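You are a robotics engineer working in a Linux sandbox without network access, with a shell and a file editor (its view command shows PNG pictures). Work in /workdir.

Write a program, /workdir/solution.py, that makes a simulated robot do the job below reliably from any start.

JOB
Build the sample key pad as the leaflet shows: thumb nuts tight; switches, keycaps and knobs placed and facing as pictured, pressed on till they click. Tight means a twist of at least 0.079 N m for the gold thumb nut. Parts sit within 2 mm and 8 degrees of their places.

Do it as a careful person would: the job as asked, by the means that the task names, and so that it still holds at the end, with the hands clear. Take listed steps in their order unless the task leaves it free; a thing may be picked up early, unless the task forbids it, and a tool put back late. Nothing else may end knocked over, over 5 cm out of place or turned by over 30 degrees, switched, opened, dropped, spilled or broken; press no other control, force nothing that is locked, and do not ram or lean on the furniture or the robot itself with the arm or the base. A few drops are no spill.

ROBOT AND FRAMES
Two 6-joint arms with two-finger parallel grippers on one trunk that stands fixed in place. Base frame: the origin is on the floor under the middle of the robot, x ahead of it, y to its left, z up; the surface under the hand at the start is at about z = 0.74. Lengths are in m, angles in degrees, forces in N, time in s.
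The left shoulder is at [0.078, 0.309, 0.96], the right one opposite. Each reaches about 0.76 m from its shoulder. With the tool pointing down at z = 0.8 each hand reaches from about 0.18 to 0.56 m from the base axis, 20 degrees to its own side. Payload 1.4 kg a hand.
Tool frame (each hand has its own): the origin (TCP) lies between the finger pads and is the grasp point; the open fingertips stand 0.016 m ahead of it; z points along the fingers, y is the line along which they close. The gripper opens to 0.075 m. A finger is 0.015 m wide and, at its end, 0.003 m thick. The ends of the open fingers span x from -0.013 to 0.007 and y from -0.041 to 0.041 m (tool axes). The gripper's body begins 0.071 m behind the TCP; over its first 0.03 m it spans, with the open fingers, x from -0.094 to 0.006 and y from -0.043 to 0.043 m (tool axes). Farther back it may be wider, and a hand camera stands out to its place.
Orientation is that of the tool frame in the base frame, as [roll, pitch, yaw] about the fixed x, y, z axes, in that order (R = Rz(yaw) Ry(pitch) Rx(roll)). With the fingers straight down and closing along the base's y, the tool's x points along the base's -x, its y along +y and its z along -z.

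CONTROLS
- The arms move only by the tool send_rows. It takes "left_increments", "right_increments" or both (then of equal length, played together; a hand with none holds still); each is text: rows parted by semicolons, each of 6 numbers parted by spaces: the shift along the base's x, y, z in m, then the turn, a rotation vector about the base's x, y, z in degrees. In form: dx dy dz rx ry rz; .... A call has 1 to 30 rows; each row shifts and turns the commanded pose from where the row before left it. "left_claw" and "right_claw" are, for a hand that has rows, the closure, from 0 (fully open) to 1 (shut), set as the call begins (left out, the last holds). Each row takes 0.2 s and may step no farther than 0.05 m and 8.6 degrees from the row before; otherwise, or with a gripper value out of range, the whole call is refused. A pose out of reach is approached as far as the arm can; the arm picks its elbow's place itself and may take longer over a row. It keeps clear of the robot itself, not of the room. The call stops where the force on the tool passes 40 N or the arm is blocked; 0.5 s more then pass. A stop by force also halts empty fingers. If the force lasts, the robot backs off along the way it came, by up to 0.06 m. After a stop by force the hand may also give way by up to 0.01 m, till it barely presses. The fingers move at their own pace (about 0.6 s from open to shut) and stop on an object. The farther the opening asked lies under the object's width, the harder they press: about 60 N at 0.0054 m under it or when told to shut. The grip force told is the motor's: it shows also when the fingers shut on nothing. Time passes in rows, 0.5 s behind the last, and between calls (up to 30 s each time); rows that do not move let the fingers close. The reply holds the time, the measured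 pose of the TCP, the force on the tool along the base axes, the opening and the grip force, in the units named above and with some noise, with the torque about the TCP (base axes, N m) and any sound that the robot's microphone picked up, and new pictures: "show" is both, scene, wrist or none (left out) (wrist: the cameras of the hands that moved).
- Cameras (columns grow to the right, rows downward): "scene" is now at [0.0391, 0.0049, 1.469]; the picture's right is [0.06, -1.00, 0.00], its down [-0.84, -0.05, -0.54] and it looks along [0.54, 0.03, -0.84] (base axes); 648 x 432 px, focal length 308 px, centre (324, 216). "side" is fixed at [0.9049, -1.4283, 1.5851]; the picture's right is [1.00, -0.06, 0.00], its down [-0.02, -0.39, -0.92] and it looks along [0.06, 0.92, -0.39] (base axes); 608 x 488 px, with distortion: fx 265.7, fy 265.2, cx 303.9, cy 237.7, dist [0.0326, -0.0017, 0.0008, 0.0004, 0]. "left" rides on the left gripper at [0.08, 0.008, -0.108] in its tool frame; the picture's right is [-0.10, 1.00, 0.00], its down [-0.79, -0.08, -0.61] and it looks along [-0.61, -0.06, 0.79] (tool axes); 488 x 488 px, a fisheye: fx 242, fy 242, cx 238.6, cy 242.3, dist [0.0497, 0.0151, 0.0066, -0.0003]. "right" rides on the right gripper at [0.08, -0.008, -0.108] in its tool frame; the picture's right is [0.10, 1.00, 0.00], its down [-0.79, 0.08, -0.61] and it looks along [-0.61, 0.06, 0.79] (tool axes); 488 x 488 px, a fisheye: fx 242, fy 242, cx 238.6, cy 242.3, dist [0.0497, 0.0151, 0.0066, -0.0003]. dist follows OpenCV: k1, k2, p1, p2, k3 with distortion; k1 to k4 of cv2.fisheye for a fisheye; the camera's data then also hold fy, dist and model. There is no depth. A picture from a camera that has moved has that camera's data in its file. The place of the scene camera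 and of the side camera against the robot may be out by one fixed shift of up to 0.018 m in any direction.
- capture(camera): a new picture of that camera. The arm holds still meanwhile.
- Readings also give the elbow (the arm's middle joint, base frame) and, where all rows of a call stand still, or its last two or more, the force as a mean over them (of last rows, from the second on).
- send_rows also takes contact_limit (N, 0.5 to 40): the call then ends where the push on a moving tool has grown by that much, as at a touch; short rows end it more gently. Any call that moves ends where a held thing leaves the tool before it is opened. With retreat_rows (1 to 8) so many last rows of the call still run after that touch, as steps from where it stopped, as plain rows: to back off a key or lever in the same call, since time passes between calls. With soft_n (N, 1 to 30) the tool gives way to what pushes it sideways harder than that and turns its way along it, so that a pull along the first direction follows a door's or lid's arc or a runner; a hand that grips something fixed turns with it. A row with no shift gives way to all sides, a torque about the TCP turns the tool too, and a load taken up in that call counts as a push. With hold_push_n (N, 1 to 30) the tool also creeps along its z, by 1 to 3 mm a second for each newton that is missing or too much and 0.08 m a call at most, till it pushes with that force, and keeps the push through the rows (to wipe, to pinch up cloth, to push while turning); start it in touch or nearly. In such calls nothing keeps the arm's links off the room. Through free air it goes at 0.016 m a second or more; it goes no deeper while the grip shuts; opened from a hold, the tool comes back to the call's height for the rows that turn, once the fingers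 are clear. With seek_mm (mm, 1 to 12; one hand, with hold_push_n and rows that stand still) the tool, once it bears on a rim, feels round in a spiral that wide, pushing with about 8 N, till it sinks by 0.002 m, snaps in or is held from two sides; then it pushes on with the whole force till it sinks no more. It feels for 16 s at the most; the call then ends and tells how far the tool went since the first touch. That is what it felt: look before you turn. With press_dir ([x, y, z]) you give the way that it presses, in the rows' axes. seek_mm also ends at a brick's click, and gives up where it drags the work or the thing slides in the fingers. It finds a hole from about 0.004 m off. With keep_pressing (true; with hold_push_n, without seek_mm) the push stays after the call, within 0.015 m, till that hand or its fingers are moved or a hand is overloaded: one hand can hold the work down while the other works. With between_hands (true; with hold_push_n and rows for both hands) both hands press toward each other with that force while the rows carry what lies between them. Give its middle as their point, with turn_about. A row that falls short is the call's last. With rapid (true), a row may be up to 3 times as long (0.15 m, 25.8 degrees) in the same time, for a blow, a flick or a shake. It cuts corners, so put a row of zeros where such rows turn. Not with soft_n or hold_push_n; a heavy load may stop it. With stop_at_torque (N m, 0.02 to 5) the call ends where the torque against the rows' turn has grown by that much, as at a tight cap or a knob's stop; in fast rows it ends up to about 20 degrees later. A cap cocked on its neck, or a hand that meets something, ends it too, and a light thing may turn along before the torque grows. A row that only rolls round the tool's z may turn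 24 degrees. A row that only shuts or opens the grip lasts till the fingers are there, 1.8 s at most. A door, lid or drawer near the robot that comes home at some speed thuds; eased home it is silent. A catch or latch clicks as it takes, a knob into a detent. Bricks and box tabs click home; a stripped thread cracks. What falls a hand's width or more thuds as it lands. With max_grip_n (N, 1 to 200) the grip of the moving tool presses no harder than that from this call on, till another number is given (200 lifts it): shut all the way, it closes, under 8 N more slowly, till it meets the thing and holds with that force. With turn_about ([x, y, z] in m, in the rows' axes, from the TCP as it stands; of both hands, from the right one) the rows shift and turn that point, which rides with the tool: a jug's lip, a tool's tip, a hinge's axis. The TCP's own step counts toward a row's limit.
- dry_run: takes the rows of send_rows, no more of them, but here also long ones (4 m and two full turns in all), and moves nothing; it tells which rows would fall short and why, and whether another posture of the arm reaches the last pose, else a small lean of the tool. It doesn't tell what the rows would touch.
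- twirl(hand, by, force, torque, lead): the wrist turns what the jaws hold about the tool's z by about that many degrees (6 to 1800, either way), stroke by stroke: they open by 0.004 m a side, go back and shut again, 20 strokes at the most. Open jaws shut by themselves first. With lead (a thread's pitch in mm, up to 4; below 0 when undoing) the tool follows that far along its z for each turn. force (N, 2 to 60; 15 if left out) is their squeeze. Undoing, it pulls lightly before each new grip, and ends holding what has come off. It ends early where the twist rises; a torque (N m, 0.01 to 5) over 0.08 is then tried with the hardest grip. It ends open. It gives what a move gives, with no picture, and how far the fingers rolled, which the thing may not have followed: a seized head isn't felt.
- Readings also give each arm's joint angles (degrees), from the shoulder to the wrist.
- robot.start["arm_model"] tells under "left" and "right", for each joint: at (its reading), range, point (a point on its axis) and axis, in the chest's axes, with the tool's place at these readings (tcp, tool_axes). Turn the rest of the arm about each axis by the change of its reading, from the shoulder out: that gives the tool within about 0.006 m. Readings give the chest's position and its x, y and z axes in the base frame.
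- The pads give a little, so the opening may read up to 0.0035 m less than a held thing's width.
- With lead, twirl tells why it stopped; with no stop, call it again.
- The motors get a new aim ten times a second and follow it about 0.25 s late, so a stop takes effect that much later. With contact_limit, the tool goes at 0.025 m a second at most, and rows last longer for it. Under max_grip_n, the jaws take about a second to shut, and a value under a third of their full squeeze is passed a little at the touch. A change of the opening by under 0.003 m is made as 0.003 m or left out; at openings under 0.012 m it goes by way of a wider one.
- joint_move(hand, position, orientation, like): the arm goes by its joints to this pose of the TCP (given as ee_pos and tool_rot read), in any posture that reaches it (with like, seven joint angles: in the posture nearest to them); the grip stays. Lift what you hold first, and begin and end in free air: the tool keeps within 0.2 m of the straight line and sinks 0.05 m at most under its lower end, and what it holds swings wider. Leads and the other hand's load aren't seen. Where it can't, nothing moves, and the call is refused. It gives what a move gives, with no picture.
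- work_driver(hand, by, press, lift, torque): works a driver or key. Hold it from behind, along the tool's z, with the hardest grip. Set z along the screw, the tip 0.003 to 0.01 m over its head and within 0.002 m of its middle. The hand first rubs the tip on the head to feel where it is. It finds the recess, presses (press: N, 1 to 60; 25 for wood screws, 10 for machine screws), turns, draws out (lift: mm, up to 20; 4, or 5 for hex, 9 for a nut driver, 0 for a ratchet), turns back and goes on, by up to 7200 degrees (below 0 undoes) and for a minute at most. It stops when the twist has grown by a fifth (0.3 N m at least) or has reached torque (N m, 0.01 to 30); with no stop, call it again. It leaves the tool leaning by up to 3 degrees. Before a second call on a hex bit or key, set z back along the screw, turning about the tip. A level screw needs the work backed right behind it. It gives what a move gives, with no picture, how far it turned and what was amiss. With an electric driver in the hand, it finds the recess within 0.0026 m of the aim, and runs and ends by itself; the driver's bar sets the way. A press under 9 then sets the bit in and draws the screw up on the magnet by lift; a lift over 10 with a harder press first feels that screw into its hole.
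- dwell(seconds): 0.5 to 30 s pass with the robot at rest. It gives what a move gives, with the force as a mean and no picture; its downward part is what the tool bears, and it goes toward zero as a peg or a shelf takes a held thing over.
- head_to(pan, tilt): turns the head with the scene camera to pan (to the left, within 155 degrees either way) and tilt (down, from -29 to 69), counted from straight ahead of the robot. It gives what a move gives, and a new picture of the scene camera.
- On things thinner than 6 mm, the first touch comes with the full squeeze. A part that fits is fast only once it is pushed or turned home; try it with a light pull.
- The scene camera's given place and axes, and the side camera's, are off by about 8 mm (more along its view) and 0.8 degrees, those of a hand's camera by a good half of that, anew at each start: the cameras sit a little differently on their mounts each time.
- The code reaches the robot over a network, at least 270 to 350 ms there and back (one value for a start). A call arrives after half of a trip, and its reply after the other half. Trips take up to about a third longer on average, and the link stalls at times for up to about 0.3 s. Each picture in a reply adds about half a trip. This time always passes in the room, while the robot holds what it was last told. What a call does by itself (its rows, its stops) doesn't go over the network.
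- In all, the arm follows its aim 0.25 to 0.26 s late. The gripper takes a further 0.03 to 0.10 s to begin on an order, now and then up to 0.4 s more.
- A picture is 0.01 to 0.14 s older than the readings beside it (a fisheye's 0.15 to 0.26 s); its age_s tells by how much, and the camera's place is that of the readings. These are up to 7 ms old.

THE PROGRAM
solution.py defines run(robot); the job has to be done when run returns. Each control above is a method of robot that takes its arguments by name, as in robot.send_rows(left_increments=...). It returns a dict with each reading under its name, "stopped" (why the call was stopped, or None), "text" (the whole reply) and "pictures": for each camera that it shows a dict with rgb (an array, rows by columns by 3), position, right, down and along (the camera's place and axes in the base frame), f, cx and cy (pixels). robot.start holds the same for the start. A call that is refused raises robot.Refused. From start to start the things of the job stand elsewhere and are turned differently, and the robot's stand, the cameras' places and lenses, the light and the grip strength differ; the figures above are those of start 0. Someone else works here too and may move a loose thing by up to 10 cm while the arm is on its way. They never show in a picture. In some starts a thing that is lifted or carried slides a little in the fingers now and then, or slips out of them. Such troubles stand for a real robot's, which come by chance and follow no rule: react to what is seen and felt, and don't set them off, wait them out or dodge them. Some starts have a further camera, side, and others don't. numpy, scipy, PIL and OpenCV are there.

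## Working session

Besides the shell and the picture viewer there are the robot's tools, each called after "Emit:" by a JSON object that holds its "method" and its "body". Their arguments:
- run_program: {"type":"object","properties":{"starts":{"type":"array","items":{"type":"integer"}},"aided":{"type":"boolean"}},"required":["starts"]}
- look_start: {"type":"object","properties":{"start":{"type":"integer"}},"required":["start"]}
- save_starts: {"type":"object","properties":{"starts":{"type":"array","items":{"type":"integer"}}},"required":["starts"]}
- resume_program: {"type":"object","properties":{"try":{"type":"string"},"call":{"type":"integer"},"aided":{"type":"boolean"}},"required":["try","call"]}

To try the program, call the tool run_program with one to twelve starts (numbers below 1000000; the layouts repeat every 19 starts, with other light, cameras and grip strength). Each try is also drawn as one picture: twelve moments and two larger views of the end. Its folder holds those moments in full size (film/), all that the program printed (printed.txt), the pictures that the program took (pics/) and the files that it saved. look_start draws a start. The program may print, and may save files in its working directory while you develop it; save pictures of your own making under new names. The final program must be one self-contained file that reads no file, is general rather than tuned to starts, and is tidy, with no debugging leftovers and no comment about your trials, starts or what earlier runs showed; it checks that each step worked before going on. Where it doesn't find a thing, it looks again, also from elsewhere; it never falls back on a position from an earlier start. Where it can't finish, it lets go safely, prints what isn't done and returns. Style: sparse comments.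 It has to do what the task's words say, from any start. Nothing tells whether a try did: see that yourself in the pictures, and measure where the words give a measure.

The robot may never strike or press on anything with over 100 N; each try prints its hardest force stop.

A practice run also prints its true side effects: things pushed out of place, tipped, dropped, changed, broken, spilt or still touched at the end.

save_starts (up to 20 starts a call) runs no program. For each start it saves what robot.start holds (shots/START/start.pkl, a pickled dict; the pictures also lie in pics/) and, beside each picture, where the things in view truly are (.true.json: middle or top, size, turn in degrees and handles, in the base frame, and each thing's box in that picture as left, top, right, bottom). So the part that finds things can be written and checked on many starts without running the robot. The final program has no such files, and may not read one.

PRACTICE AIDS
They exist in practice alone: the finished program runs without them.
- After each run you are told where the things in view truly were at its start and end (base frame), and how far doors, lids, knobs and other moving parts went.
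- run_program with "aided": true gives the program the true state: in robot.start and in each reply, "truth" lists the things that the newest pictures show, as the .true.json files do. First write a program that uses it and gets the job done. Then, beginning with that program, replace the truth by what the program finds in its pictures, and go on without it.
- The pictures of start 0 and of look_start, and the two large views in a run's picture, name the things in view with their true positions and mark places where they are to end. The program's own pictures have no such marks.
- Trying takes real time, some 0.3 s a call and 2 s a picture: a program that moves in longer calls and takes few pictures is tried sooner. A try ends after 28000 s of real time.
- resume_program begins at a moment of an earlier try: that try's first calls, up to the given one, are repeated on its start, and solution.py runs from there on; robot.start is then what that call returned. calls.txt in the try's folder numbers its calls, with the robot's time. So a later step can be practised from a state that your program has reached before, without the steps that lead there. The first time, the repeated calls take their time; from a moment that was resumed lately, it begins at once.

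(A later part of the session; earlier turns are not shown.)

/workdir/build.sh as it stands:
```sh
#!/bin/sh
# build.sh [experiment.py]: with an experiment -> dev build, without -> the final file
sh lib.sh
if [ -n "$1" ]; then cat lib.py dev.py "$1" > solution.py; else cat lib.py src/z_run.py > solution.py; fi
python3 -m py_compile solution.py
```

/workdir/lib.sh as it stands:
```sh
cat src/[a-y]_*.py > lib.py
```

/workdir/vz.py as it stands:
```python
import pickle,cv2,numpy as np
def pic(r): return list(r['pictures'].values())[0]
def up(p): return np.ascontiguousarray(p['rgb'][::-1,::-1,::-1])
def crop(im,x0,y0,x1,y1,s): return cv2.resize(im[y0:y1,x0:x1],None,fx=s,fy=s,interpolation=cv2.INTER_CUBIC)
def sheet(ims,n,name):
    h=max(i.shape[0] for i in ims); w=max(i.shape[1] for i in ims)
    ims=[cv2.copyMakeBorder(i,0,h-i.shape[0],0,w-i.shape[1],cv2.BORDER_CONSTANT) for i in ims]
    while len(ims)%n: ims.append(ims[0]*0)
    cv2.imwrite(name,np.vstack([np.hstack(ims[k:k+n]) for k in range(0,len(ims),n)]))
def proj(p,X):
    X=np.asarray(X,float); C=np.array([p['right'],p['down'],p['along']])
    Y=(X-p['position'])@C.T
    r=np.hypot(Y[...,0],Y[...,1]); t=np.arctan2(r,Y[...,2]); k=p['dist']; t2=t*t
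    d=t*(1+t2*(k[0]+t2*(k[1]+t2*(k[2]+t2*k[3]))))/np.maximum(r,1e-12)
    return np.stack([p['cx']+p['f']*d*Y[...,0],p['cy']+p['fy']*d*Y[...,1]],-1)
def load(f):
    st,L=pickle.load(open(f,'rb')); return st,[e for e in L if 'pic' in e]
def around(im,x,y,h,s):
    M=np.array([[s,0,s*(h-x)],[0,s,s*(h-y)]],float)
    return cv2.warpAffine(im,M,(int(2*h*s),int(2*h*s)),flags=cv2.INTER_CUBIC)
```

```bash
cd /workdir; sh build.sh; rm -rf src_068; cp -r src src_068; cp solution.py final_068.py
grep -nE "truth|open\(|pickle|import |print\(|start [0-9]|runs/" solution.py; awk 'length>125' solution.py | wc -l; python3 -m pyflakes solution.py 2>/dev/null; diff final_059.py solution.py
```

```text
1:from collections import namedtuple
2:from functools import lru_cache
3:from itertools import islice, product
5:import cv2
6:import numpy as np
7:from scipy.spatial.transform import Rotation
843:def footprint(points, margin):
1211:                self.tops[footprint(carry(thing.T, thing.corners), .008 if thing.long else .011)] = 0
1216:        own = but is not None and but.T is not None and footprint(carry(but.T, but.corners), .004)
1447:            if self.spot(views, thing, True, footprint(carry(self.base.T, self.base.corners), 0), top[2]):
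1692:            self.tops[footprint(carry(T, thing.corners), .004)] = .02
1786:        print('Trouble:', trouble)
1830:            self.reserved = footprint(carry(site, self.base.corners), .02)
2119:        print('Not done:', ', '.join(left))
0
317a318,328
> def unclipped(rgb):
>     """The picture, and where it is burnt out. An overexposed one is dimmed, the bench's colour carried on into the rest."""
>     near, cut = rgb[20:260, 60:430].reshape(-1, 3), rgb >= 250
>     bench = near[(near.argmax(1) == 1) & (near[:, 1] > 190) & (near[:, 1] < 250)]
>     if (near[:, 1] >= 250).mean() < .12 or len(bench) < 300:
>         return np.ascontiguousarray(rgb), np.zeros(rgb.shape[:2], np.uint8)
>     hue = np.median(bench / bench[:, 1:2], 0)
>     level = np.where(cut, 255 / hue.min(), rgb / hue).min(2, keepdims=True)
>     return (np.maximum(rgb, cut * level * hue) * hue.min() ** 2).astype(np.uint8), np.uint8(cut.sum(2) > 1)
> 
> 
322c333
<         rgb = np.ascontiguousarray(picture['rgb'])
---
>         rgb, self.burnt = unclipped(picture['rgb'])
1008c1019
<         self.floor, self.missed, self.decoys = TABLE, [], []
---
>         self.floor, self.missed, self.decoys, self.stops = TABLE, [], [], []
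1063c1074,1075
<         return [tints[mask & shown] for mask in masks] if shown[own].sum() > .5 * own.sum() else None
---
>         telling = shown & (view.sample(view.burnt, view.project(X)[:, None], cv2.INTER_NEAREST)[:, 0] == 0)
>         return [tints[mask & telling] for mask in masks] if shown[own].sum() > .5 * own.sum() else None
1164c1176
< GOOD = .62
---
> GOOD, FAIR = .62, .5
1186a1199
>         self.vain_searches = 0
1262c1275
<             fits = [f for f in fits if f.quality > (GOOD if len(kinds) == 1 else .5)
---
>             fits = [f for f in fits if f.quality > (GOOD if len(kinds) == 1 else FAIR)
1269c1282,1285
<         """Look for these small parts at the spots of their colours, nearest first."""
---
>         """Look for these small parts at the spots of their colours, nearest first.
> 
>         In a thorough search, a part that was taken to lie at a spot yields it to a better match.
>         """
1285c1301,1303
<             others = fixed + [t.place for t in self.small + things if t.T is not None]
---
>             known = [t for t in self.small + things if t.T is not None]
>             rivals = [t for t in known if least == FAIR and t.colour != colour and apart(t.place, point) < .012]
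>             others = fixed + [t.place for t in known if t not in rivals]
1292c1310,1311
<             if score > least and all(apart(p, carry(T, thing.middle)) > .012 for p in others):
---
>             if score > least and all(apart(p, carry(T, thing.middle)) > .012 for p in others) and \
>                     all(score > t.identify(view, t.foot, (0, *TILTS) if t.tipped else [0])[0] + .05 for t in rivals):
1293a1313,1314
>                 for rival in rivals:
>                     rival.T = None
1377c1398
<         for least, tipped in product((GOOD, .5)[:1 + thorough], (False, True)):
---
>         for least, tipped in product((GOOD, FAIR)[:1 + thorough], (False, True)):
1432c1453
<         thing.decoys = []
---
>         thing.decoys, self.vain_searches = [], self.vain_searches + 1
1520c1541
<         """Free places on the bench for the thing with this tilt, turned every way."""
---
>         """Free places on the bench for the thing with this tilt, turned every way; not always the same ones."""
1521a1543
>         used = sum(apart(SPOTS.T, p) < .03 for p in thing.stops[:-1])
1525c1547
<             merits = np.minimum(free, .03) - .12 * np.linalg.norm(SPOTS - ANCHORS[:, None], axis=2)
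---
>             merits = np.minimum(free, .03) - .12 * np.linalg.norm(SPOTS - ANCHORS[:, None], axis=2) - .01 * used
1583a1606
>                 thing.stops.append(landing[:3, 3])
1754a1778,1779
>                     if self.vain_searches > 3:
>                         return
1757a1783
>             self.vain_searches = 0
```

Emit:
{"method": "run_program", "body": {"starts": [264,265,266,267,268,269,270,271,272,273,274,275], "aided": false}}

```text
start 264: the program ran to its end; ended at 1390 s after 662 calls; force stops 0; side effects: none; picture: runs/068_start264/film.png
truly, at the start (base frame, m): key pad base middle [0.41, 0.171, 0.755], turned 77.0 degrees; key pad board middle [0.656, 0.364, 0.75], turned -82.0 degrees; switch plate middle [0.558, 0.298, 0.756], turned -89.0 degrees; gold thumb nut middle [0.367, 0.022, 0.747], turned -169.0 degrees; plain silver knob middle [0.537, -0.315, 0.748], turned -76.0 degrees; gold thumb nut middle [0.618, 0.14, 0.747], turned -107.0 degrees; plain silver knob middle [0.628, 0.052, 0.748], turned -100.0 degrees; red key switch middle [0.484, 0.099, 0.748], turned 5.0 degrees; brown key switch middle [0.542, 0.094, 0.748], turned 57.0 degrees; blue key switch middle [0.326, 0.094, 0.748], turned 65.0 degrees; yellow key switch middle [0.583, 0.082, 0.748], turned 167.0 degrees; white back keycap middle [0.308, 0.002, 0.745], turned -83.0 degrees; green play keycap middle [0.37, -0.076, 0.745], turned -26.0 degrees; orange pause keycap middle [0.501, -0.007, 0.745], turned -62.0 degrees; grey skip keycap middle [0.676, -0.258, 0.745], turned -34.0 degrees; battery cover middle [0.495, -0.665, 0.82], turned -90.0 degrees
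truly, at the end (base frame, m): key pad base middle [0.372, 0.053, 0.755], turned -91.0 degrees; key pad board middle [0.372, 0.053, 0.766], turned -91.0 degrees; switch plate middle [0.372, 0.054, 0.76], turned -91.0 degrees; gold thumb nut middle [0.374, 0.138, 0.77], turned -128.0 degrees; plain silver knob middle [0.371, -0.003, 0.773], turned -32.0 degrees; gold thumb nut middle [0.371, -0.032, 0.77], turned -75.0 degrees; plain silver knob middle [0.371, 0.025, 0.773], turned 147.0 degrees; yellow key switch middle [0.372, 0.055, 0.766], turned 89.0 degrees; white back keycap middle [0.373, 0.112, 0.775], turned -92.0 degrees; green play keycap middle [0.373, 0.093, 0.775], turned -91.0 degrees; orange pause keycap middle [0.372, 0.074, 0.775], turned 89.0 degrees; grey skip keycap middle [0.372, 0.055, 0.775], turned -92.0 degrees; battery cover middle [0.495, -0.665, 0.82], turned -90.0 degrees; red thumb nut middle [0.495, -0.722, 0.842], turned -90.0 degrees; corroded grey battery middle [0.61, -0.46, 0.766], turned -90.0 degrees; small backup supply middle [0.495, -0.695, 0.791], turned -90.0 degrees

start 265: the program ran to its end; ended at 1294 s after 589 calls; force stops 0; side effects: none; picture: runs/068_start265/film.png
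truly, at the start (base frame, m): key pad base middle [0.305, 0.241, 0.755], turned -46.0 degrees; key pad board middle [0.342, 0.038, 0.75], turned -152.0 degrees; switch plate middle [0.488, 0.266, 0.752], turned -86.0 degrees; gold thumb nut middle [0.489, 0.076, 0.747], turned -26.0 degrees; plain silver knob middle [0.373, -0.119, 0.748], turned -146.0 degrees; gold thumb nut middle [0.289, -0.073, 0.747], turned 110.0 degrees; plain silver knob middle [0.293, -0.219, 0.748], turned 144.0 degrees; red key switch middle [0.496, -0.021, 0.748], turned -132.0 degrees; brown key switch middle [0.628, -0.161, 0.748], turned 176.0 degrees; blue key switch middle [0.541, -0.22, 0.748], turned -1.0 degrees; yellow key switch middle [0.465, -0.056, 0.748], turned -75.0 degrees; white back keycap middle [0.583, -0.17, 0.745], turned -106.0 degrees; green play keycap middle [0.619, -0.254, 0.745], turned -42.0 degrees; orange pause keycap middle [0.368, -0.229, 0.745], turned 167.0 degrees; grey skip keycap middle [0.553, -0.297, 0.745], turned -142.0 degrees; battery cover middle [0.445, -0.715, 0.82], turned -90.0 degrees
truly, at the end (base frame, m): key pad base middle [0.32, -0.003, 0.755], turned -77.0 degrees; key pad board middle [0.32, -0.003, 0.766], turned -78.0 degrees; switch plate middle [0.319, -0.003, 0.76], turned -78.0 degrees; gold thumb nut middle [0.338, -0.086, 0.77], turned 93.0 degrees; plain silver knob middle [0.326, -0.03, 0.773], turned -38.0 degrees; gold thumb nut middle [0.301, 0.08, 0.77], turned 133.0 degrees; plain silver knob middle [0.332, -0.058, 0.773], turned 55.0 degrees; red key switch middle [0.307, 0.054, 0.766], turned -166.0 degrees; brown key switch middle [0.311, 0.035, 0.766], turned -78.0 degrees; blue key switch middle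 [0.315, 0.017, 0.766], turned 13.0 degrees; yellow key switch middle [0.319, -0.002, 0.766], turned -77.0 degrees; white back keycap middle [0.307, 0.054, 0.775], turned -77.0 degrees; green play keycap middle [0.311, 0.035, 0.775], turned -78.0 degrees; orange pause keycap middle [0.315, 0.017, 0.775], turned -77.0 degrees; grey skip keycap middle [0.319, -0.002, 0.775], turned -78.0 degrees; corroded grey battery middle [0.56, -0.51, 0.766], turned -90.0 degrees
Trouble: the left arm was stopped on its way

start 266: the program ran to its end; ended at 1249 s after 584 calls; force stops 0; side effects: none; picture: runs/068_start266/film.png
truly, at the start (base frame, m): key pad base middle [0.454, 0.014, 0.755], turned -9.0 degrees; key pad board middle [0.417, 0.297, 0.752], turned -115.0 degrees; switch plate middle [0.582, 0.289, 0.758], turned -89.0 degrees; gold thumb nut middle [0.418, -0.159, 0.747], turned 106.0 degrees; plain silver knob middle [0.54, -0.168, 0.748], turned -33.0 degrees; gold thumb nut middle [0.605, -0.203, 0.747], turned -24.0 degrees; plain silver knob middle [0.396, -0.222, 0.748], turned -45.0 degrees; red key switch middle [0.69, -0.264, 0.748], turned -80.0 degrees; brown key switch middle [0.584, -0.06, 0.748], turned 172.0 degrees; blue key switch middle [0.351, -0.207, 0.748], turned 69.0 degrees; yellow key switch middle [0.682, -0.153, 0.748], turned 113.0 degrees; white back keycap middle [0.667, 0.056, 0.745], turned 68.0 degrees; green play keycap middle [0.518, 0.192, 0.745], turned -55.0 degrees; orange pause keycap middle [0.607, 0.101, 0.745], turned -157.0 degrees; grey skip keycap middle [0.485, -0.274, 0.745], turned 59.0 degrees; corroded grey battery middle [0.61, -0.46, 0.766], turned -90.0 degrees
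truly, at the end (base frame, m): key pad base middle [0.301, -0.004, 0.755], turned -91.0 degrees; key pad board middle [0.301, -0.004, 0.766], turned -91.0 degrees; switch plate middle [0.301, -0.003, 0.76], turned -91.0 degrees; gold thumb nut middle [0.302, 0.081, 0.77], turned -103.0 degrees; plain silver knob middle [0.3, -0.06, 0.773], turned -46.0 degrees; gold thumb nut middle [0.299, -0.089, 0.77], turned 101.0 degrees; plain silver knob middle [0.3, -0.032, 0.773], turned 44.0 degrees; blue key switch middle [0.301, 0.017, 0.766], turned 89.0 degrees; yellow key switch middle [0.301, -0.002, 0.766], turned -1.0 degrees; white back keycap middle [0.302, 0.055, 0.775], turned -91.0 degrees; green play keycap middle [0.302, 0.036, 0.775], turned -91.0 degrees; orange pause keycap middle [0.301, 0.017, 0.775], turned 90.0 degrees; grey skip keycap middle [0.301, -0.002, 0.775], turned -90.0 degrees; battery cover middle [0.495, -0.665, 0.82], turned -90.0 degrees; red thumb nut middle [0.495, -0.722, 0.842], turned -90.0 degrees; corroded grey battery middle [0.61, -0.46, 0.766], turned -90.0 degrees
Trouble: the left arm was stopped on its way

start 267: the program ran to its end; ended at 1254 s after 571 calls; force stops 0; side effects: none; picture: runs/068_start267/film.png
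truly, at the start (base frame, m): key pad base middle [0.376, 0.066, 0.755], turned -3.0 degrees; key pad board middle [0.398, 0.402, 0.753], turned 88.0 degrees; switch plate middle [0.488, 0.346, 0.746], turned -92.0 degrees; gold thumb nut middle [0.504, 0.207, 0.747], turned 48.0 degrees; plain silver knob middle [0.533, -0.024, 0.748], turned -116.0 degrees; gold thumb nut middle [0.559, -0.092, 0.747], turned 26.0 degrees; plain silver knob middle [0.339, -0.196, 0.748], turned 109.0 degrees; red key switch middle [0.585, -0.186, 0.748], turned -145.0 degrees; brown key switch middle [0.573, 0.1, 0.748], turned -84.0 degrees; blue key switch middle [0.533, 0.132, 0.748], turned 81.0 degrees; yellow key switch middle [0.444, 0.183, 0.748], turned 158.0 degrees; white back keycap middle [0.269, -0.197, 0.745], turned 121.0 degrees; green play keycap middle [0.405, 0.253, 0.745], turned 6.0 degrees; orange pause keycap middle [0.382, 0.196, 0.745], turned 136.0 degrees; grey skip keycap middle [0.36, -0.009, 0.745], turned -54.0 degrees; leaflet middle [0.755, 0.146, 0.873], turned -92.0 degrees
truly, at the end (base frame, m): key pad base middle [0.322, -0.001, 0.755], turned -91.0 degrees; key pad board middle [0.322, 0.0, 0.766], turned -91.0 degrees; switch plate middle [0.322, 0.0, 0.76], turned -91.0 degrees; gold thumb nut middle [0.323, 0.084, 0.77], turned 75.0 degrees; plain silver knob middle [0.321, -0.056, 0.773], turned 54.0 degrees; gold thumb nut middle [0.322, -0.086, 0.77], turned -123.0 degrees; plain silver knob middle [0.322, -0.028, 0.773], turned -159.0 degrees; yellow key switch middle [0.322, 0.001, 0.766], turned -1.0 degrees; white back keycap middle [0.323, 0.058, 0.775], turned -91.0 degrees; green play keycap middle [0.323, 0.039, 0.775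], turned -92.0 degrees; orange pause keycap middle [0.322, 0.02, 0.775], turned 89.0 degrees; grey skip keycap middle [0.322, 0.001, 0.775], turned -91.0 degrees; battery cover middle [0.445, -0.615, 0.82], turned -90.0 degrees; red thumb nut middle [0.445, -0.672, 0.842], turned -90.0 degrees; small backup supply middle [0.445, -0.645, 0.791], turned -90.0 degrees; corroded grey battery middle [0.56, -0.41, 0.766], turned -90.0 degrees
Trouble: the brown switch does not go in

start 268: the program ran to its end; ended at 1383 s after 660 calls; force stops 0; side effects: none; picture: runs/068_start268/film.png
truly, at the start (base frame, m): key pad base middle [0.49, 0.041, 0.755], turned -95.0 degrees; key pad board middle [0.358, 0.063, 0.755], turned 120.0 degrees; switch plate middle [0.533, 0.252, 0.758], turned -93.0 degrees; gold thumb nut middle [0.465, 0.166, 0.747], turned 81.0 degrees; plain silver knob middle [0.233, -0.081, 0.748], turned 71.0 degrees; gold thumb nut middle [0.551, 0.016, 0.747], turned 142.0 degrees; plain silver knob middle [0.582, -0.036, 0.748], turned 60.0 degrees; red key switch middle [0.56, -0.141, 0.748], turned 76.0 degrees; brown key switch middle [0.283, -0.228, 0.748], turned 21.0 degrees; blue key switch middle [0.254, -0.137, 0.748], turned 173.0 degrees; yellow key switch middle [0.569, -0.241, 0.748], turned -118.0 degrees; white back keycap middle [0.378, 0.091, 0.745], turned 129.0 degrees; green play keycap middle [0.325, -0.115, 0.745], turned -11.0 degrees; orange pause keycap middle [0.575, 0.085, 0.745], turned -74.0 degrees; grey skip keycap middle [0.411, 0.034, 0.745], turned 71.0 degrees
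truly, at the end (base frame, m): key pad base middle [0.322, 0.009, 0.755], turned -87.0 degrees; key pad board middle [0.322, 0.008, 0.766], turned -87.0 degrees; switch plate middle [0.322, 0.009, 0.76], turned -87.0 degrees; gold thumb nut middle [0.317, 0.094, 0.77], turned -149.0 degrees; plain silver knob middle [0.323, -0.02, 0.773], turned -12.0 degrees; gold thumb nut middle [0.327, -0.076, 0.77], turned 165.0 degrees; plain silver knob middle [0.325, -0.047, 0.773], turned 150.0 degrees; red key switch middle [0.319, 0.067, 0.766], turned -178.0 degrees; brown key switch middle [0.32, 0.048, 0.766], turned 3.0 degrees; blue key switch middle [0.321, 0.029, 0.766], turned -177.0 degrees; yellow key switch middle [0.321, 0.01, 0.766], turned -87.0 degrees; white back keycap middle [0.319, 0.067, 0.775], turned -88.0 degrees; green play keycap middle [0.32, 0.048, 0.775], turned -85.0 degrees; orange pause keycap middle [0.321, 0.029, 0.775], turned 94.0 degrees; grey skip keycap middle [0.321, 0.01, 0.775], turned -87.0 degrees; corroded grey battery middle [0.56, -0.51, 0.766], turned -90.0 degrees

start 269: the program ran to its end; ended at 1325 s after 600 calls; force stops 0; side effects: none; picture: runs/068_start269/film.png
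truly, at the start (base frame, m): key pad base middle [0.475, 0.131, 0.755], turned -82.0 degrees; key pad board middle [0.347, 0.288, 0.75], turned -68.0 degrees; switch plate middle [0.516, 0.35, 0.758], turned -92.0 degrees; gold thumb nut middle [0.397, 0.109, 0.747], turned -91.0 degrees; plain silver knob middle [0.571, -0.11, 0.748], turned 73.0 degrees; gold thumb nut middle [0.572, -0.049, 0.747], turned 154.0 degrees; plain silver knob middle [0.618, 0.091, 0.748], turned -164.0 degrees; red key switch middle [0.26, -0.146, 0.748], turned -67.0 degrees; brown key switch middle [0.301, -0.062, 0.748], turned -121.0 degrees; blue key switch middle [0.603, 0.044, 0.748], turned -10.0 degrees; yellow key switch middle [0.395, -0.219, 0.748], turned -109.0 degrees; white back keycap middle [0.332, 0.152, 0.745], turned 46.0 degrees; green play keycap middle [0.285, 0.0, 0.745], turned -143.0 degrees; orange pause keycap middle [0.543, 0.004, 0.745], turned 100.0 degrees; grey skip keycap middle [0.305, 0.097, 0.745], turned -178.0 degrees; leaflet middle [0.784, 0.234, 0.873], turned -78.0 degrees
truly, at the end (base frame, m): key pad base middle [0.349, -0.008, 0.755], turned -96.0 degrees; key pad board middle [0.349, -0.008, 0.766], turned -96.0 degrees; switch plate middle [0.349, -0.007, 0.76], turned -96.0 degrees; gold thumb nut middle [0.358, 0.077, 0.77], turned -46.0 degrees; plain silver knob middle [0.346, -0.036, 0.773], turned 23.0 degrees; gold thumb nut middle [0.34, -0.092, 0.77], turned 175.0 degrees; plain silver knob middle [0.343, -0.064, 0.773], turned 106.0 degrees; yellow key switch middle [0.349, -0.006, 0.766], turned -7.0 degrees; white back keycap middle [0.355, 0.051, 0.775], turned -97.0 degrees; green play keycap middle [0.353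, 0.032, 0.775], turned -97.0 degrees; orange pause keycap middle [0.351, 0.013, 0.775], turned -97.0 degrees; grey skip keycap middle [0.349, -0.006, 0.775], turned -97.0 degrees; battery cover middle [0.445, -0.615, 0.82], turned -90.0 degrees; red thumb nut middle [0.445, -0.672, 0.842], turned -90.0 degrees; small backup supply middle [0.445, -0.645, 0.791], turned -90.0 degrees; corroded grey battery middle [0.56, -0.41, 0.766], turned -90.0 degrees

start 270: the program ran to its end; ended at 1311 s after 616 calls; force stops 0; side effects: none; picture: runs/068_start270/film.png
truly, at the start (base frame, m): key pad base middle [0.48, 0.135, 0.755], turned -90.0 degrees; key pad board middle [0.394, 0.345, 0.753], turned 26.0 degrees; switch plate middle [0.53, 0.36, 0.758], turned -90.0 degrees; gold thumb nut middle [0.601, -0.184, 0.747], turned 32.0 degrees; plain silver knob middle [0.6, 0.168, 0.748], turned -76.0 degrees; gold thumb nut middle [0.34, 0.165, 0.747], turned -59.0 degrees; plain silver knob middle [0.488, -0.144, 0.748], turned 105.0 degrees; red key switch middle [0.508, -0.014, 0.748], turned -140.0 degrees; brown key switch middle [0.394, 0.168, 0.748], turned -75.0 degrees; blue key switch middle [0.406, -0.008, 0.752], turned -12.0 degrees; yellow key switch middle [0.534, 0.23, 0.748], turned -142.0 degrees; white back keycap middle [0.34, 0.117, 0.745], turned 156.0 degrees; green play keycap middle [0.363, 0.043, 0.745], turned -159.0 degrees; orange pause keycap middle [0.616, -0.048, 0.745], turned -33.0 degrees; grey skip keycap middle [0.625, -0.147, 0.745], turned 170.0 degrees; corroded grey battery middle [0.56, -0.41, 0.766], turned -90.0 degrees
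truly, at the end (base frame, m): key pad base middle [0.313, -0.015, 0.755], turned -94.0 degrees; key pad board middle [0.312, -0.015, 0.766], turned -94.0 degrees; switch plate middle [0.313, -0.014, 0.76], turned -95.0 degrees; gold thumb nut middle [0.306, -0.1, 0.77], turned 150.0 degrees; plain silver knob middle [0.308, -0.07, 0.773], turned 87.0 degrees; gold thumb nut middle [0.319, 0.07, 0.77], turned -30.0 degrees; plain silver knob middle [0.31, -0.043, 0.773], turned 126.0 degrees; yellow key switch middle [0.313, -0.014, 0.766], turned 86.0 degrees; white back keycap middle [0.317, 0.043, 0.775], turned -95.0 degrees; green play keycap middle [0.316, 0.024, 0.775], turned -95.0 degrees; orange pause keycap middle [0.314, 0.005, 0.775], turned -94.0 degrees; grey skip keycap middle [0.313, -0.014, 0.775], turned -94.0 degrees; battery cover middle [0.445, -0.615, 0.82], turned -90.0 degrees; red thumb nut middle [0.445, -0.672, 0.842], turned -90.0 degrees; small backup supply middle [0.445, -0.645, 0.791], turned -90.0 degrees; corroded grey battery middle [0.56, -0.41, 0.766], turned -90.0 degrees
Trouble: the plate does not go over the studs

start 271: the program ran to its end; ended at 2019 s after 1195 calls; force stops 0; side effects: none; picture: runs/068_start271/film.png
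truly, at the start (base frame, m): key pad base middle [0.549, -0.017, 0.755], turned -175.0 degrees; key pad board middle [0.347, -0.017, 0.75], turned -46.0 degrees; switch plate middle [0.493, 0.251, 0.758], turned -72.0 degrees; gold thumb nut middle [0.49, -0.09, 0.747], turned -151.0 degrees; plain silver knob middle [0.559, -0.346, 0.748], turned -26.0 degrees; gold thumb nut middle [0.541, -0.139, 0.747], turned 42.0 degrees; plain silver knob middle [0.614, -0.135, 0.748], turned -61.0 degrees; brown key switch middle [0.486, -0.277, 0.748], turned -167.0 degrees; blue key switch middle [0.518, 0.043, 0.748], turned 142.0 degrees; yellow key switch middle [0.598, -0.254, 0.748], turned 108.0 degrees; white back keycap middle [0.475, -0.329, 0.745], turned 124.0 degrees; green play keycap middle [0.291, -0.061, 0.745], turned 151.0 degrees; orange pause keycap middle [0.52, -0.217, 0.745], turned -102.0 degrees; grey skip keycap middle [0.561, -0.177, 0.745], turned 135.0 degrees; battery cover middle [0.445, -0.715, 0.82], turned -90.0 degrees; red thumb nut middle [0.445, -0.772, 0.842], turned -90.0 degrees
truly, at the end (base frame, m): key pad base middle [0.343, -0.004, 0.755], turned 89.0 degrees; key pad board middle [0.342, -0.005, 0.766], turned 89.0 degrees; switch plate middle [0.385, 0.071, 0.755], turned 132.0 degrees; gold thumb nut middle [0.49, -0.09, 0.747], turned -151.0 degrees; plain silver knob middle [0.559, -0.346, 0.748], turned -26.0 degrees; gold thumb nut middle [0.541, -0.139, 0.747], turned 42.0 degrees; plain silver knob middle [0.614, -0.135, 0.748], turned -61.0 degrees; brown key switch middle [0.486, -0.277, 0.748], turned -167.0 degrees; blue key switch middle [0.518, 0.043, 0.748], turned 142.0 degrees; yellow key switch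 middle [0.598, -0.254, 0.748], turned 108.0 degrees; white back keycap middle [0.475, -0.329, 0.745], turned 124.0 degrees; green play keycap middle [0.291, -0.061, 0.745], turned 151.0 degrees; orange pause keycap middle [0.52, -0.217, 0.745], turned -102.0 degrees; grey skip keycap middle [0.561, -0.177, 0.745], turned 135.0 degrees; battery cover middle [0.445, -0.715, 0.82], turned -90.0 degrees; corroded grey battery middle [0.56, -0.51, 0.766], turned -90.0 degrees
Trouble: the left arm was stopped on its way
Trouble: the left arm was stopped on its way
Trouble: the left arm was stopped on its way
Trouble: cannot get hold of the plate
Trouble: cannot get hold of the plate
Trouble: cannot get hold of the plate
Trouble: cannot get hold of the plate
Trouble: cannot get hold of the plate
Not done: plate, gold nut, gold nut, red switch, brown switch, blue switch, yellow switch, white cap, green cap, orange cap, grey cap, silver knob, silver knob

start 272: the program ran to its end; ended at 1147 s after 531 calls; force stops 0; side effects: none; picture: runs/068_start272/film.png
truly, at the start (base frame, m): key pad base middle [0.341, 0.095, 0.755], turned -76.0 degrees; key pad board middle [0.365, 0.278, 0.753], turned -179.0 degrees; switch plate middle [0.518, 0.269, 0.758], turned -89.0 degrees; gold thumb nut middle [0.446, 0.113, 0.747], turned -104.0 degrees; plain silver knob middle [0.502, -0.121, 0.748], turned 87.0 degrees; gold thumb nut middle [0.6, 0.013, 0.747], turned -134.0 degrees; plain silver knob middle [0.342, -0.146, 0.748], turned -100.0 degrees; red key switch middle [0.534, -0.164, 0.748], turned -14.0 degrees; brown key switch middle [0.533, 0.125, 0.748], turned -152.0 degrees; blue key switch middle [0.506, -0.026, 0.748],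 turned -50.0 degrees; yellow key switch middle [0.389, -0.026, 0.748], turned 92.0 degrees; white back keycap middle [0.562, 0.014, 0.745], turned -8.0 degrees; green play keycap middle [0.443, -0.056, 0.745], turned 171.0 degrees; orange pause keycap middle [0.56, -0.325, 0.745], turned -114.0 degrees; grey skip keycap middle [0.429, 0.071, 0.745], turned -54.0 degrees; battery cover middle [0.445, -0.715, 0.82], turned -90.0 degrees
truly, at the end (base frame, m): key pad base middle [0.318, 0.002, 0.755], turned -90.0 degrees; key pad board middle [0.318, 0.002, 0.766], turned -90.0 degrees; switch plate middle [0.318, 0.003, 0.76], turned -90.0 degrees; gold thumb nut middle [0.318, 0.087, 0.77], turned -71.0 degrees; plain silver knob middle [0.318, -0.054, 0.773], turned 105.0 degrees; gold thumb nut middle [0.318, -0.083, 0.77], turned -114.0 degrees; plain silver knob middle [0.318, -0.026, 0.773], turned -17.0 degrees; yellow key switch middle [0.318, 0.004, 0.766], turned 0.0 degrees; white back keycap middle [0.318, 0.061, 0.775], turned -91.0 degrees; green play keycap middle [0.318, 0.042, 0.775], turned -90.0 degrees; orange pause keycap middle [0.318, 0.023, 0.775], turned -90.0 degrees; grey skip keycap middle [0.318, 0.004, 0.775], turned -91.0 degrees; corroded grey battery middle [0.56, -0.51, 0.766], turned -90.0 degrees; battery cover middle [0.445, -0.715, 0.82], turned -90.0 degrees; red thumb nut middle [0.445, -0.772, 0.842], turned -90.0 degrees; small backup supply middle [0.445, -0.745, 0.791], turned -90.0 degrees
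Trouble: the left arm was stopped on its way
Trouble: the left arm cannot reach there

start 273: the program ran to its end; ended at 1541 s after 750 calls; force stops 0; side effects: none; picture: runs/068_start273/film.png
truly, at the start (base frame, m): key pad base middle [0.524, 0.117, 0.755], turned -2.0 degrees; key pad board middle [0.339, 0.186, 0.75], turned 95.0 degrees; switch plate middle [0.524, 0.264, 0.758], turned -93.0 degrees; gold thumb nut middle [0.649, -0.028, 0.747], turned 103.0 degrees; plain silver knob middle [0.444, -0.034, 0.748], turned 36.0 degrees; gold thumb nut middle [0.581, -0.228, 0.747], turned -99.0 degrees; plain silver knob middle [0.532, -0.161, 0.748], turned 17.0 degrees; red key switch middle [0.275, 0.034, 0.748], turned -54.0 degrees; brown key switch middle [0.619, 0.056, 0.748], turned -172.0 degrees; blue key switch middle [0.656, -0.254, 0.748], turned 60.0 degrees; yellow key switch middle [0.7, -0.274, 0.748], turned -60.0 degrees; white back keycap middle [0.402, 0.007, 0.745], turned 97.0 degrees; green play keycap middle [0.371, -0.136, 0.745], turned 79.0 degrees; orange pause keycap middle [0.564, 0.014, 0.745], turned 9.0 degrees; grey skip keycap middle [0.546, -0.257, 0.745], turned -66.0 degrees; battery cover middle [0.445, -0.715, 0.82], turned -90.0 degrees
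truly, at the end (base frame, m): key pad base middle [0.321, -0.019, 0.755], turned -96.0 degrees; key pad board middle [0.321, -0.019, 0.766], turned -96.0 degrees; switch plate middle [0.321, -0.018, 0.76], turned -96.0 degrees; gold thumb nut middle [0.33, 0.065, 0.77], turned -159.0 degrees; plain silver knob middle [0.318, -0.047, 0.773], turned 31.0 degrees; gold thumb nut middle [0.313, -0.104, 0.77], turned -110.0 degrees; plain silver knob middle [0.315, -0.075, 0.773], turned -10.0 degrees; red key switch middle [0.326, 0.039, 0.766], turned -6.0 degrees; brown key switch middle [0.324, 0.02, 0.766], turned 84.0 degrees; blue key switch middle [0.323, 0.001, 0.766], turned 84.0 degrees; yellow key switch middle [0.321, -0.018, 0.766], turned -97.0 degrees; white back keycap middle [0.326, 0.039, 0.775], turned -95.0 degrees; green play keycap middle [0.324, 0.02, 0.775], turned -96.0 degrees; orange pause keycap middle [0.323, 0.001, 0.775], turned -95.0 degrees; grey skip keycap middle [0.321, -0.018, 0.775], turned -95.0 degrees; battery cover middle [0.445, -0.715, 0.82], turned -90.0 degrees

start 274: the program ran to its end; ended at 1272 s after 577 calls; force stops 0; side effects: none; picture: runs/068_start274/film.png
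truly, at the start (base frame, m): key pad base middle [0.435, 0.22, 0.755], turned 152.0 degrees; key pad board middle [0.413, 0.471, 0.76], turned 90.0 degrees; switch plate middle [0.522, 0.456, 0.758], turned -106.0 degrees; gold thumb nut middle [0.314, 0.15, 0.747], turned -112.0 degrees; plain silver knob middle [0.59, 0.312, 0.748], turned 174.0 degrees; gold thumb nut middle [0.344, -0.066, 0.747], turned 173.0 degrees; plain silver knob middle [0.622, 0.094, 0.748], turned 5.0 degrees; red key switch middle [0.543, 0.12, 0.748], turned -37.0 degrees; brown key switch middle [0.428, 0.328, 0.748], turned 112.0 degrees; blue key switch middle [0.561, -0.135, 0.748], turned -147.0 degrees; yellow key switch middle [0.384, -0.055, 0.747], turned -89.0 degrees; white back keycap middle [0.475, -0.104, 0.745], turned -24.0 degrees; green play keycap middle [0.359, 0.056, 0.745], turned 114.0 degrees; orange pause keycap middle [0.484, 0.066, 0.745], turned -14.0 degrees; grey skip keycap middle [0.578, 0.253, 0.745], turned -161.0 degrees; corroded grey battery middle [0.56, -0.31, 0.766], turned -90.0 degrees
truly, at the end (base frame, m): key pad base middle [0.325, -0.002, 0.755], turned 93.0 degrees; key pad board middle [0.325, -0.002, 0.766], turned 93.0 degrees; switch plate middle [0.325, -0.003, 0.76], turned 93.0 degrees; gold thumb nut middle [0.329, -0.087, 0.77], turned -81.0 degrees; plain silver knob middle [0.322, 0.054, 0.773], turned -4.0 degrees; gold thumb nut middle [0.32, 0.083, 0.77], turned -156.0 degrees; plain silver knob middle [0.323, 0.026, 0.773], turned -84.0 degrees; red key switch middle [0.327, -0.061, 0.766], turned 2.0 degrees; brown key switch middle [0.327, -0.042, 0.766], turned 3.0 degrees; blue key switch middle [0.326,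 -0.022, 0.766], turned -177.0 degrees; yellow key switch middle [0.325, -0.003, 0.766], turned -177.0 degrees; white back keycap middle [0.327, -0.061, 0.775], turned 92.0 degrees; green play keycap middle [0.327, -0.042, 0.775], turned 94.0 degrees; orange pause keycap middle [0.326, -0.022, 0.775], turned -88.0 degrees; grey skip keycap middle [0.325, -0.003, 0.775], turned 93.0 degrees; battery cover middle [0.445, -0.515, 0.82], turned -90.0 degrees

start 275: the program ran to its end; ended at 984 s after 461 calls; force stops 0; side effects: none; picture: runs/068_start275/film.png
truly, at the start (base frame, m): key pad base middle [0.53, 0.085, 0.755], turned -90.0 degrees; key pad board middle [0.372, 0.176, 0.75], turned -179.0 degrees; switch plate middle [0.568, 0.312, 0.758], turned -89.0 degrees; gold thumb nut middle [0.447, 0.075, 0.747], turned 5.0 degrees; plain silver knob middle [0.428, 0.129, 0.748], turned 152.0 degrees; gold thumb nut middle [0.391, -0.043, 0.747], turned 144.0 degrees; plain silver knob middle [0.559, -0.075, 0.748], turned 78.0 degrees; red key switch middle [0.453, 0.034, 0.748], turned 174.0 degrees; brown key switch middle [0.386, 0.019, 0.748], turned -71.0 degrees; yellow key switch middle [0.42, -0.083, 0.748], turned -109.0 degrees; white back keycap middle [0.603, -0.266, 0.745], turned -99.0 degrees; green play keycap middle [0.54, -0.169, 0.745], turned 146.0 degrees; orange pause keycap middle [0.593, 0.005, 0.745], turned -105.0 degrees; grey skip keycap middle [0.347, 0.094, 0.745], turned -108.0 degrees; leaflet middle [0.759, 0.158, 0.873], turned -94.0 degrees; corroded grey battery middle [0.61, -0.46, 0.766], turned -90.0 degrees
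truly, at the end (base frame, m): key pad base middle [0.337, -0.03, 0.755], turned -92.0 degrees; key pad board middle [0.337, -0.031, 0.766], turned -92.0 degrees; switch plate middle [0.337, -0.029, 0.76], turned -92.0 degrees; gold thumb nut middle [0.34, 0.055, 0.77], turned 46.0 degrees; plain silver knob middle [0.428, 0.129, 0.748], turned 152.0 degrees; gold thumb nut middle [0.335, -0.115, 0.77], turned -107.0 degrees; plain silver knob middle [0.559, -0.075, 0.748], turned 78.0 degrees; red key switch middle [0.215, 0.054, 0.748], turned 94.0 degrees; brown key switch middle [0.433, -0.012, 0.748], turned -89.0 degrees; blue key switch middle [0.6, -0.045, 0.748], turned -117.0 degrees; yellow key switch middle [0.42, -0.083, 0.748], turned -109.0 degrees; white back keycap middle [0.603, -0.266, 0.745], turned -99.0 degrees; green play keycap middle [0.54, -0.169, 0.745], turned 146.0 degrees; orange pause keycap middle [0.593, 0.005, 0.745], turned -105.0 degrees; grey skip keycap middle [0.347, 0.094, 0.745], turned -108.0 degrees; battery cover middle [0.495, -0.665, 0.82], turned -90.0 degrees
Trouble: the left arm was stopped on its way
Trouble: no hand can get at the red switch
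Trouble: no hand can get at the red switch
Trouble: no hand can get at the red switch
Trouble: no hand can get at the red switch
Trouble: no hand can get at the red switch
Trouble: no hand can get at the red switch
Trouble: no hand can get at the red switch
Trouble: no hand can get at the red switch
Not done: red switch, brown switch, blue switch, yellow switch, white cap, green cap, orange cap, grey cap, silver knob, silver knob
```

```bash
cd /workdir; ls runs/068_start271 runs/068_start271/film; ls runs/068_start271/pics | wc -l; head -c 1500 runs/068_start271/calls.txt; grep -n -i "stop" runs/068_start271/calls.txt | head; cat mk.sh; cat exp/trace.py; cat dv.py
```

```text
runs/068_start271:
calls.txt
film
film.png
pics
printed.txt
solution.py

runs/068_start271/film:
00_0s.png
01_55s.png
02_122s.png
03_215s.png
04_348s.png
05_485s.png
06_741s.png
07_962s.png
08_1186s.png
09_1461s.png
10_1709s.png
11_2019s.png
1078
1 2.4 s send_rows
2 5.2 s send_rows
3 5.6 s capture
4 6.2 s capture
5 8.6 s send_rows
6 9.0 s capture
7 9.5 s capture
8 12.2 s send_rows
9 12.6 s capture
10 13.1 s capture
11 17.2 s send_rows
12 17.6 s capture
13 18.1 s capture
14 20.5 s send_rows
15 20.9 s capture
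16 21.4 s capture
17 25.6 s send_rows
18 25.9 s capture
19 26.4 s capture
20 34.3 s send_rows
21 34.6 s capture
22 35.1 s capture
23 41.8 s send_rows
24 42.1 s capture
25 42.7 s capture
26 46.8 s send_rows
27 47.1 s capture
28 47.6 s capture
29 54.9 s send_rows
30 55.2 s capture
31 55.8 s capture
32 63.2 s send_rows
33 64.6 s send_rows
34 65.0 s capture
35 65.5 s capture
36 70.2 s send_rows
37 70.5 s capture
38 71.1 s capture
39 75.7 s send_rows
40 77.1 s dwell
41 77.4 s capture
42 78.0 s capture
43 81.6 s send_rows
44 82.0 s capture
45 82.5 s capture
46 114.8 s send_rows
47 115.1 s capture
48 118.0 s send_rows
49 118.4 s capture
50 119.9 s send_rows
51 121.7 s send_rows
52 122.0 s capture
53 126.6 s send_rows
54 127.0 s capture
55 129.8 s send_rows
56 131.0 s send_rows
57 132.3 s send_rows
58 134.2 s send_rows
59 134.5 s capture
60 140.2 s send_rows
61 140.5 s capture
62 141.1 s capture
63 145.2 s send_rows
64 145.6 s capture
65 146.0 s capture
66 150.3 s send_rows
67 150.6 s capture
68 153.2 s send_rows
69 153.5 s capture
70 155.5 s send_rows
71 157.4 s send_rows
72 157.7 s capture
73 164.6 s send_rows
74 165.0 s capture
75 167.5 s send_rows
76 168.7 s send_rows
77 170.0 s send_rows
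78 171.9 s send_rows
79 172.3 #!/bin/sh
# mk.sh UNTIL [run/ck_NN] [extra.py]: dev build that stops before step UNTIL (0..16; 99 = all)
sh lib.sh
{ cat lib.py dev.py exp/trace.py; echo "UNTIL = $1"; if [ -n "$2" ]; then echo "RESUME = '/workdir/runs/$2.pkl'"; else echo "RESUME = None"; fi; [ -n "$3" ] && cat "$3"; } > solution.py
python3 -m py_compile solution.py


def mmdeg(d):
    return np.r_[d[:3] / MM, np.degrees(d[3:])].round(1)


def trace(cls, name, after=None, before=None):
    old = getattr(cls, name)

    def new(self, *a, **k):
        b = before(self, *a, **k) if before else None
        r = old(self, *a, **k)
        if after:
            after(self, r, b, *a, **k)
        return r
    setattr(cls, name, new)


def desc(arm, P):
    h = yaw_of(P @ pose(R=rz(90))) - 90
    return '%s at %s swing %d tilt %d' % (arm.side, (P[:3, 3] / MM).round(), wrap(h - arm.bearing(P[:3, 3])), np.degrees(np.arccos(np.clip(-P[2, 2], -1, 1))))


def true_of(thing):
    key = {'base': 'pad base', 'board': 'pad board', 'plate': 'switch plate'}.get(thing.kind) or thing.colour
    ts = [t for t in REC.truth or [] if key in t['name'] and (thing.long or thing.kind.replace('cap', 'keycap') in t['name'])]
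    return [(t['centre'], t['yaw'], t['tilt']) for t in ts]


trace(Job, 'step', before=lambda s, *a: say('=== STEP', *a))
trace(Job, 'get_bearings', lambda s, r, b, arm: say('bearings', arm.side, np.degrees(arm.cal[:6]), 'missing', [t.name for t in s.long + s.small if t.T is None and t.seat is None],
                                                    'sightings', len(s.calibration.sightings)))
trace(Job, 'site', lambda s, r, b: say('site', r[0][:2, 3], yaw_of(r[0]), [t.name for t in r[1]]))
trace(Job, 'plan', lambda s, r, b, t, g: say('plan', t.name, 'tilt %d' % tilt_of(t.T), desc(r[0], t.T @ r[1]), 'clash %d' % s.clash_meter(t)(t.T @ r[1]), 'direct' if r[2] is None else 'via ' + desc(r[0], r[2] @ r[1])))
trace(Job, 'confirm', lambda s, r, b, arm, t: say('  confirm', t.name, r, 'pics', REC.n - b[1], 'q %.2f' % VIEWS[-1]['fits'][-1][3], 'moved', mmdeg(offset(b[0], t.T))), lambda s, arm, t: (t.T, REC.n))
trace(Job, 'grip', before=lambda s, arm, t, G: say('  grip miss', ((carry(t.T @ G, TIP) - carry(arm.tool(), TIP)) / MM).round(1), 'q %.2f' % VIEWS[-1]['fits'][-1][3], 'floor %.1f' % ((carry(t.T, t.corners)[:, 2].min() - TABLE) / MM), 'tip %.1f' % ((fingertip(arm.tool(), t.opening) - TABLE) / MM)),
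      after=lambda s, r, b, arm, t, G: say('  grip', r, 'w %.1f' % (arm.width / MM), *(['off', mmdeg(offset(np.eye(4), arm.hold @ t.squared(G)))] if r else [])))
trace(Job, 'see_held', lambda s, r, b, v: say('    held q', ['%.2f' % f[3] for f in v.fits[-2:]], mmdeg(offset(b, v.arm.hold))), lambda s, v: v.arm.hold)
trace(Job, 'see_pad', lambda s, r, b, v, *a: say('    pad', r and ('q %.2f' % r.quality, mmdeg(offset(s.base.T, v.eye @ r.T)))))
trace(Job, 'sight', lambda s, r, b, arm, seat, *h: say('  sight', 'T' if h else '', 'vis %.1f' % s.landing(arm, s.base.T @ seat)[1], 'layer', mmdeg(offset(s.base.T @ seat, r))[[0, 1, 5]], 'part', mmdeg(offset(r, arm.tool() @ arm.hold))))
trace(Job, 'peck', lambda s, r, b, arm, T, shift, rim, *a, **k: say('  peck aim', shift.round(1), 'landed', r[0].round(1), 'over rim %.1f' % (r[1] - rim), 'Fz %.1f' % arm.force[2]))
trace(Arm, 'press', lambda s, r, b, p, f: say('  press', f, 'Fz %.1f' % s.force[2], 'moved', ((s.tool() - b)[:3, 3] / MM).round(1)), lambda s, *a: s.tool())
trace(Arm, 'spin', lambda s, r, b, st, ax, a0, a1, *a, **k: a1 < a0 and say('  spin %d %d' % (a0, a1), 'lag %.1f' % np.degrees(s.command[5] - s.q[5]), 'Tz', s.reply[s.side + '_ft_torque'][2], 'w %.1f' % (s.width / MM), 'at', ((s.tool() - st)[:3, 3] / MM).round(1)))
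trace(Job, 'put', lambda s, r, b, arm, T: say('  put', b.name, mmdeg(offset(T, b.T))), lambda s, arm, T: arm.held)
trace(Job, 'search', lambda s, r, b, t, *a: say('  found', t.name, t.place, 'tilt %d' % tilt_of(t.T), true_of(t)), lambda s, t, *a: say('  SEARCH', t.name))
trace(Job, 'misfit', lambda s, r, b, arm, t, seat: say('  sits', t.name, r is None, 'q %.2f' % VIEWS[-1]['fits'][-1][3], mmdeg(offset(*VIEWS[-1]['fits'][-1][1:3])), true_of(t), true_of(s.base)))
trace(Job, 'push', before=lambda s, *a: say('  PUSH'))
Job.report = lambda s, e: isinstance(e, Stuck) or say('  ERROR', traceback.format_exc())
trace(Job, 'census', lambda s, r, b, *a: say('  census', [(t.name, t.place) for t in s.small if t.T is not b[t]]), lambda s, *a: {t: t.T for t in s.small})
CUR = {}
trace(Job, 'pick', before=lambda s, arm, t, G: CUR.update(G=G))
trace(Job, 'see', lambda s, r, b, v, t, sig: sig[0] < .0035 and say('    try q %.2f' % r.quality, 'arm', ((carry(t.T @ CUR['G'], TIP) - carry(v.arm.tool(), TIP)) / MM).round(1), 'fit', ((v.eye @ r.T - t.T)[:3, 3] / MM).round(1)))
_init = Stuck.__init__
Stuck.__init__ = lambda s, m: (_init(s, m), say('  STUCK', m))[0]
_recover = Job.recover
LAST = [None]


def recover(self):
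    if len(self.steps) != LAST[0]:
        LAST[0] = len(self.steps)
        checkpoint(self, '%02d' % (15 - len(self.steps)))
        if 15 - len(self.steps) >= UNTIL:
            raise KeyboardInterrupt
    _recover(self)


Job.recover = recover


def main(robot):
    job = restore(RESUME) if RESUME else Job(robot)
    try:
        job.build()
        if job.steps:
            print('Stopped:', job.steps[0])
            say('STOPPED', job.steps[0])
        if REC.truth and job.base.T is not None and not any(a.held for a in job.arms):
            job.look(job.arms[1], job.base.place, 0, 10, .2)
            say('FINAL', [(t['name'], t['centre'], t['yaw'], t['tilt']) for t in REC.truth])
        job.finish()
        say('END')
    except KeyboardInterrupt:
        pass


def run(robot):
    dev_run(robot, main)
from lib import *
from vz import sheet,load,pickle,around,up
np.set_printoptions(precision=2,suppress=True,linewidth=170)
def draw(v,sh,T,bl=(),s=4,pad=12,more=(),box=None):
    i=v.visible(sh,T,list(bl)); uv=v.project(carry(T,sh.points[i]))
    if not len(uv): uv=v.project(carry(T,sh.points))
    lo=np.floor(uv.min(0)-pad); hi=uv.max(0)+pad
    if box is not None: lo,hi=np.array(box[:2],float),np.array(box[2:],float)
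    M=np.array([[s,0,-s*lo[0]],[0,s,-s*lo[1]]],float)
    im=cv2.warpAffine((255*(v.rgb[:,:,::-1]*v.gain/255).clip(0,1)**.8).astype(np.uint8),M,tuple(((hi-lo)*s).astype(int)),flags=cv2.INTER_CUBIC)
    for pts,col in [(uv,(0,255,255))]+[(v.project(carry(T2,s2.points[v.visible(s2,T2,list(b2))])),(255,0,255)) for s2,T2,b2 in more]:
        for u in ((pts-lo)*s).round().astype(int): cv2.rectangle(im,tuple(u),tuple(u+(s>3)),col,-1)
    return np.ascontiguousarray(im[::-1,::-1])
class Fake:
    def __init__(s,st): s.start=st
def mkview(arm,e):
    arm.read(e['r']); arm.robot.capture=lambda camera:{'pictures':{camera:e['pic']}}
    return arm.snap()
import json,os
def picture(run,k,side):
    fs=sorted({int(f.split('_')[0]) for f in os.listdir(f'runs/{run}/pics')}); fs=[f for f in fs if f>0]; n=fs[k]
    p=json.load(open(f'runs/{run}/pics/{n:03d}_{side}.json')); p['rgb']=cv2.imread(f'runs/{run}/pics/{n:03d}_{side}.png')[:,:,::-1].copy(); return p
class Run:
    """A logged try: rebuilds its views."""
    def __init__(s,run):
        s.run=run; s.start,s.log,s.views=pickle.load(open(f'runs/{run}/log.pkl','rb'))
        if 'arm_model' not in s.start or len(s.start['pictures'])<3:
            import glob
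            for f in sorted(glob.glob('runs/*_'+run.split('_')[1]+'/log.pkl'))[::-1]:
                st=pickle.load(open(f,'rb'))[0]
                if 'arm_model' in st and len(st['pictures'])>=3: s.start=st; break
        s.arms={k:Arm(Fake(s.start),k) for k in ('left','right')}; s.by={e['n']:e for e in s.views}
    def view(s,n,cal=True):
        e=s.by[n]; A=s.arms[e['side']]; A.width=e['width']; A.q=e['q']
        if cal: A.grip,A.cal=e['grip'].copy(),e['cal'].copy()
        A.robot.capture=lambda camera:{'pictures':{camera:picture(s.run,[x['n'] for x in s.views].index(n)-len(s.views),camera)}}
        v=A.snap(); v.n=n; v.fits=e['fits']; return v
    def show(s,n,scale=3,box=None,names=None,pad=25):
        v=s.view(n); F=[f for f in v.fits if names is None or f[0] in names]
        if not F: return draw(v,SHAPES['nut'],pose([0,0,9]),s=scale if box else 1,box=box or (0,0,488,400))
        if box is None:
            uv=np.vstack([v.project(carry(f[2],SHAPES[f[0]].points)) for f in F]); box=np.r_[uv.min(0)-pad,uv.max(0)+pad].clip(0,488)
        im=draw(v,SHAPES[F[0][0]],F[0][2],v.hand,s=scale,box=box,more=[(SHAPES[f[0]],f[2],v.hand) for f in F[1:]])
        cv2.putText(im,f"{n} "+' '.join('%s %.2f'%(f[0],f[3]) for f in F),(3,14),0,.45,(255,255,255),1); return im
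if 'pad' not in SHAPES: SHAPES['pad']=Shape().add(SHAPES['base']).add(SHAPES['board'], pose([0, 0, RAILS * MM])).add(SHAPES['plate'], pose([0, 0, (RAILS + BOARD_THICK) * MM]))
def pack(ims,name='v/a.png',W=1700,H=1300):
    out=np.zeros((H,W,3),np.uint8); x=y=h=0; w=0
    for im in ims:
        im=im[:H,:W]
        if x+im.shape[1]>W: x=0;y+=h;h=0
        if y+im.shape[0]>H: break
        out[y:y+im.shape[0],x:x+im.shape[1]]=im; x+=im.shape[1]; h=max(h,im.shape[0]); w=max(w,x)
    cv2.imwrite(name,out[:y+h,:w])
```

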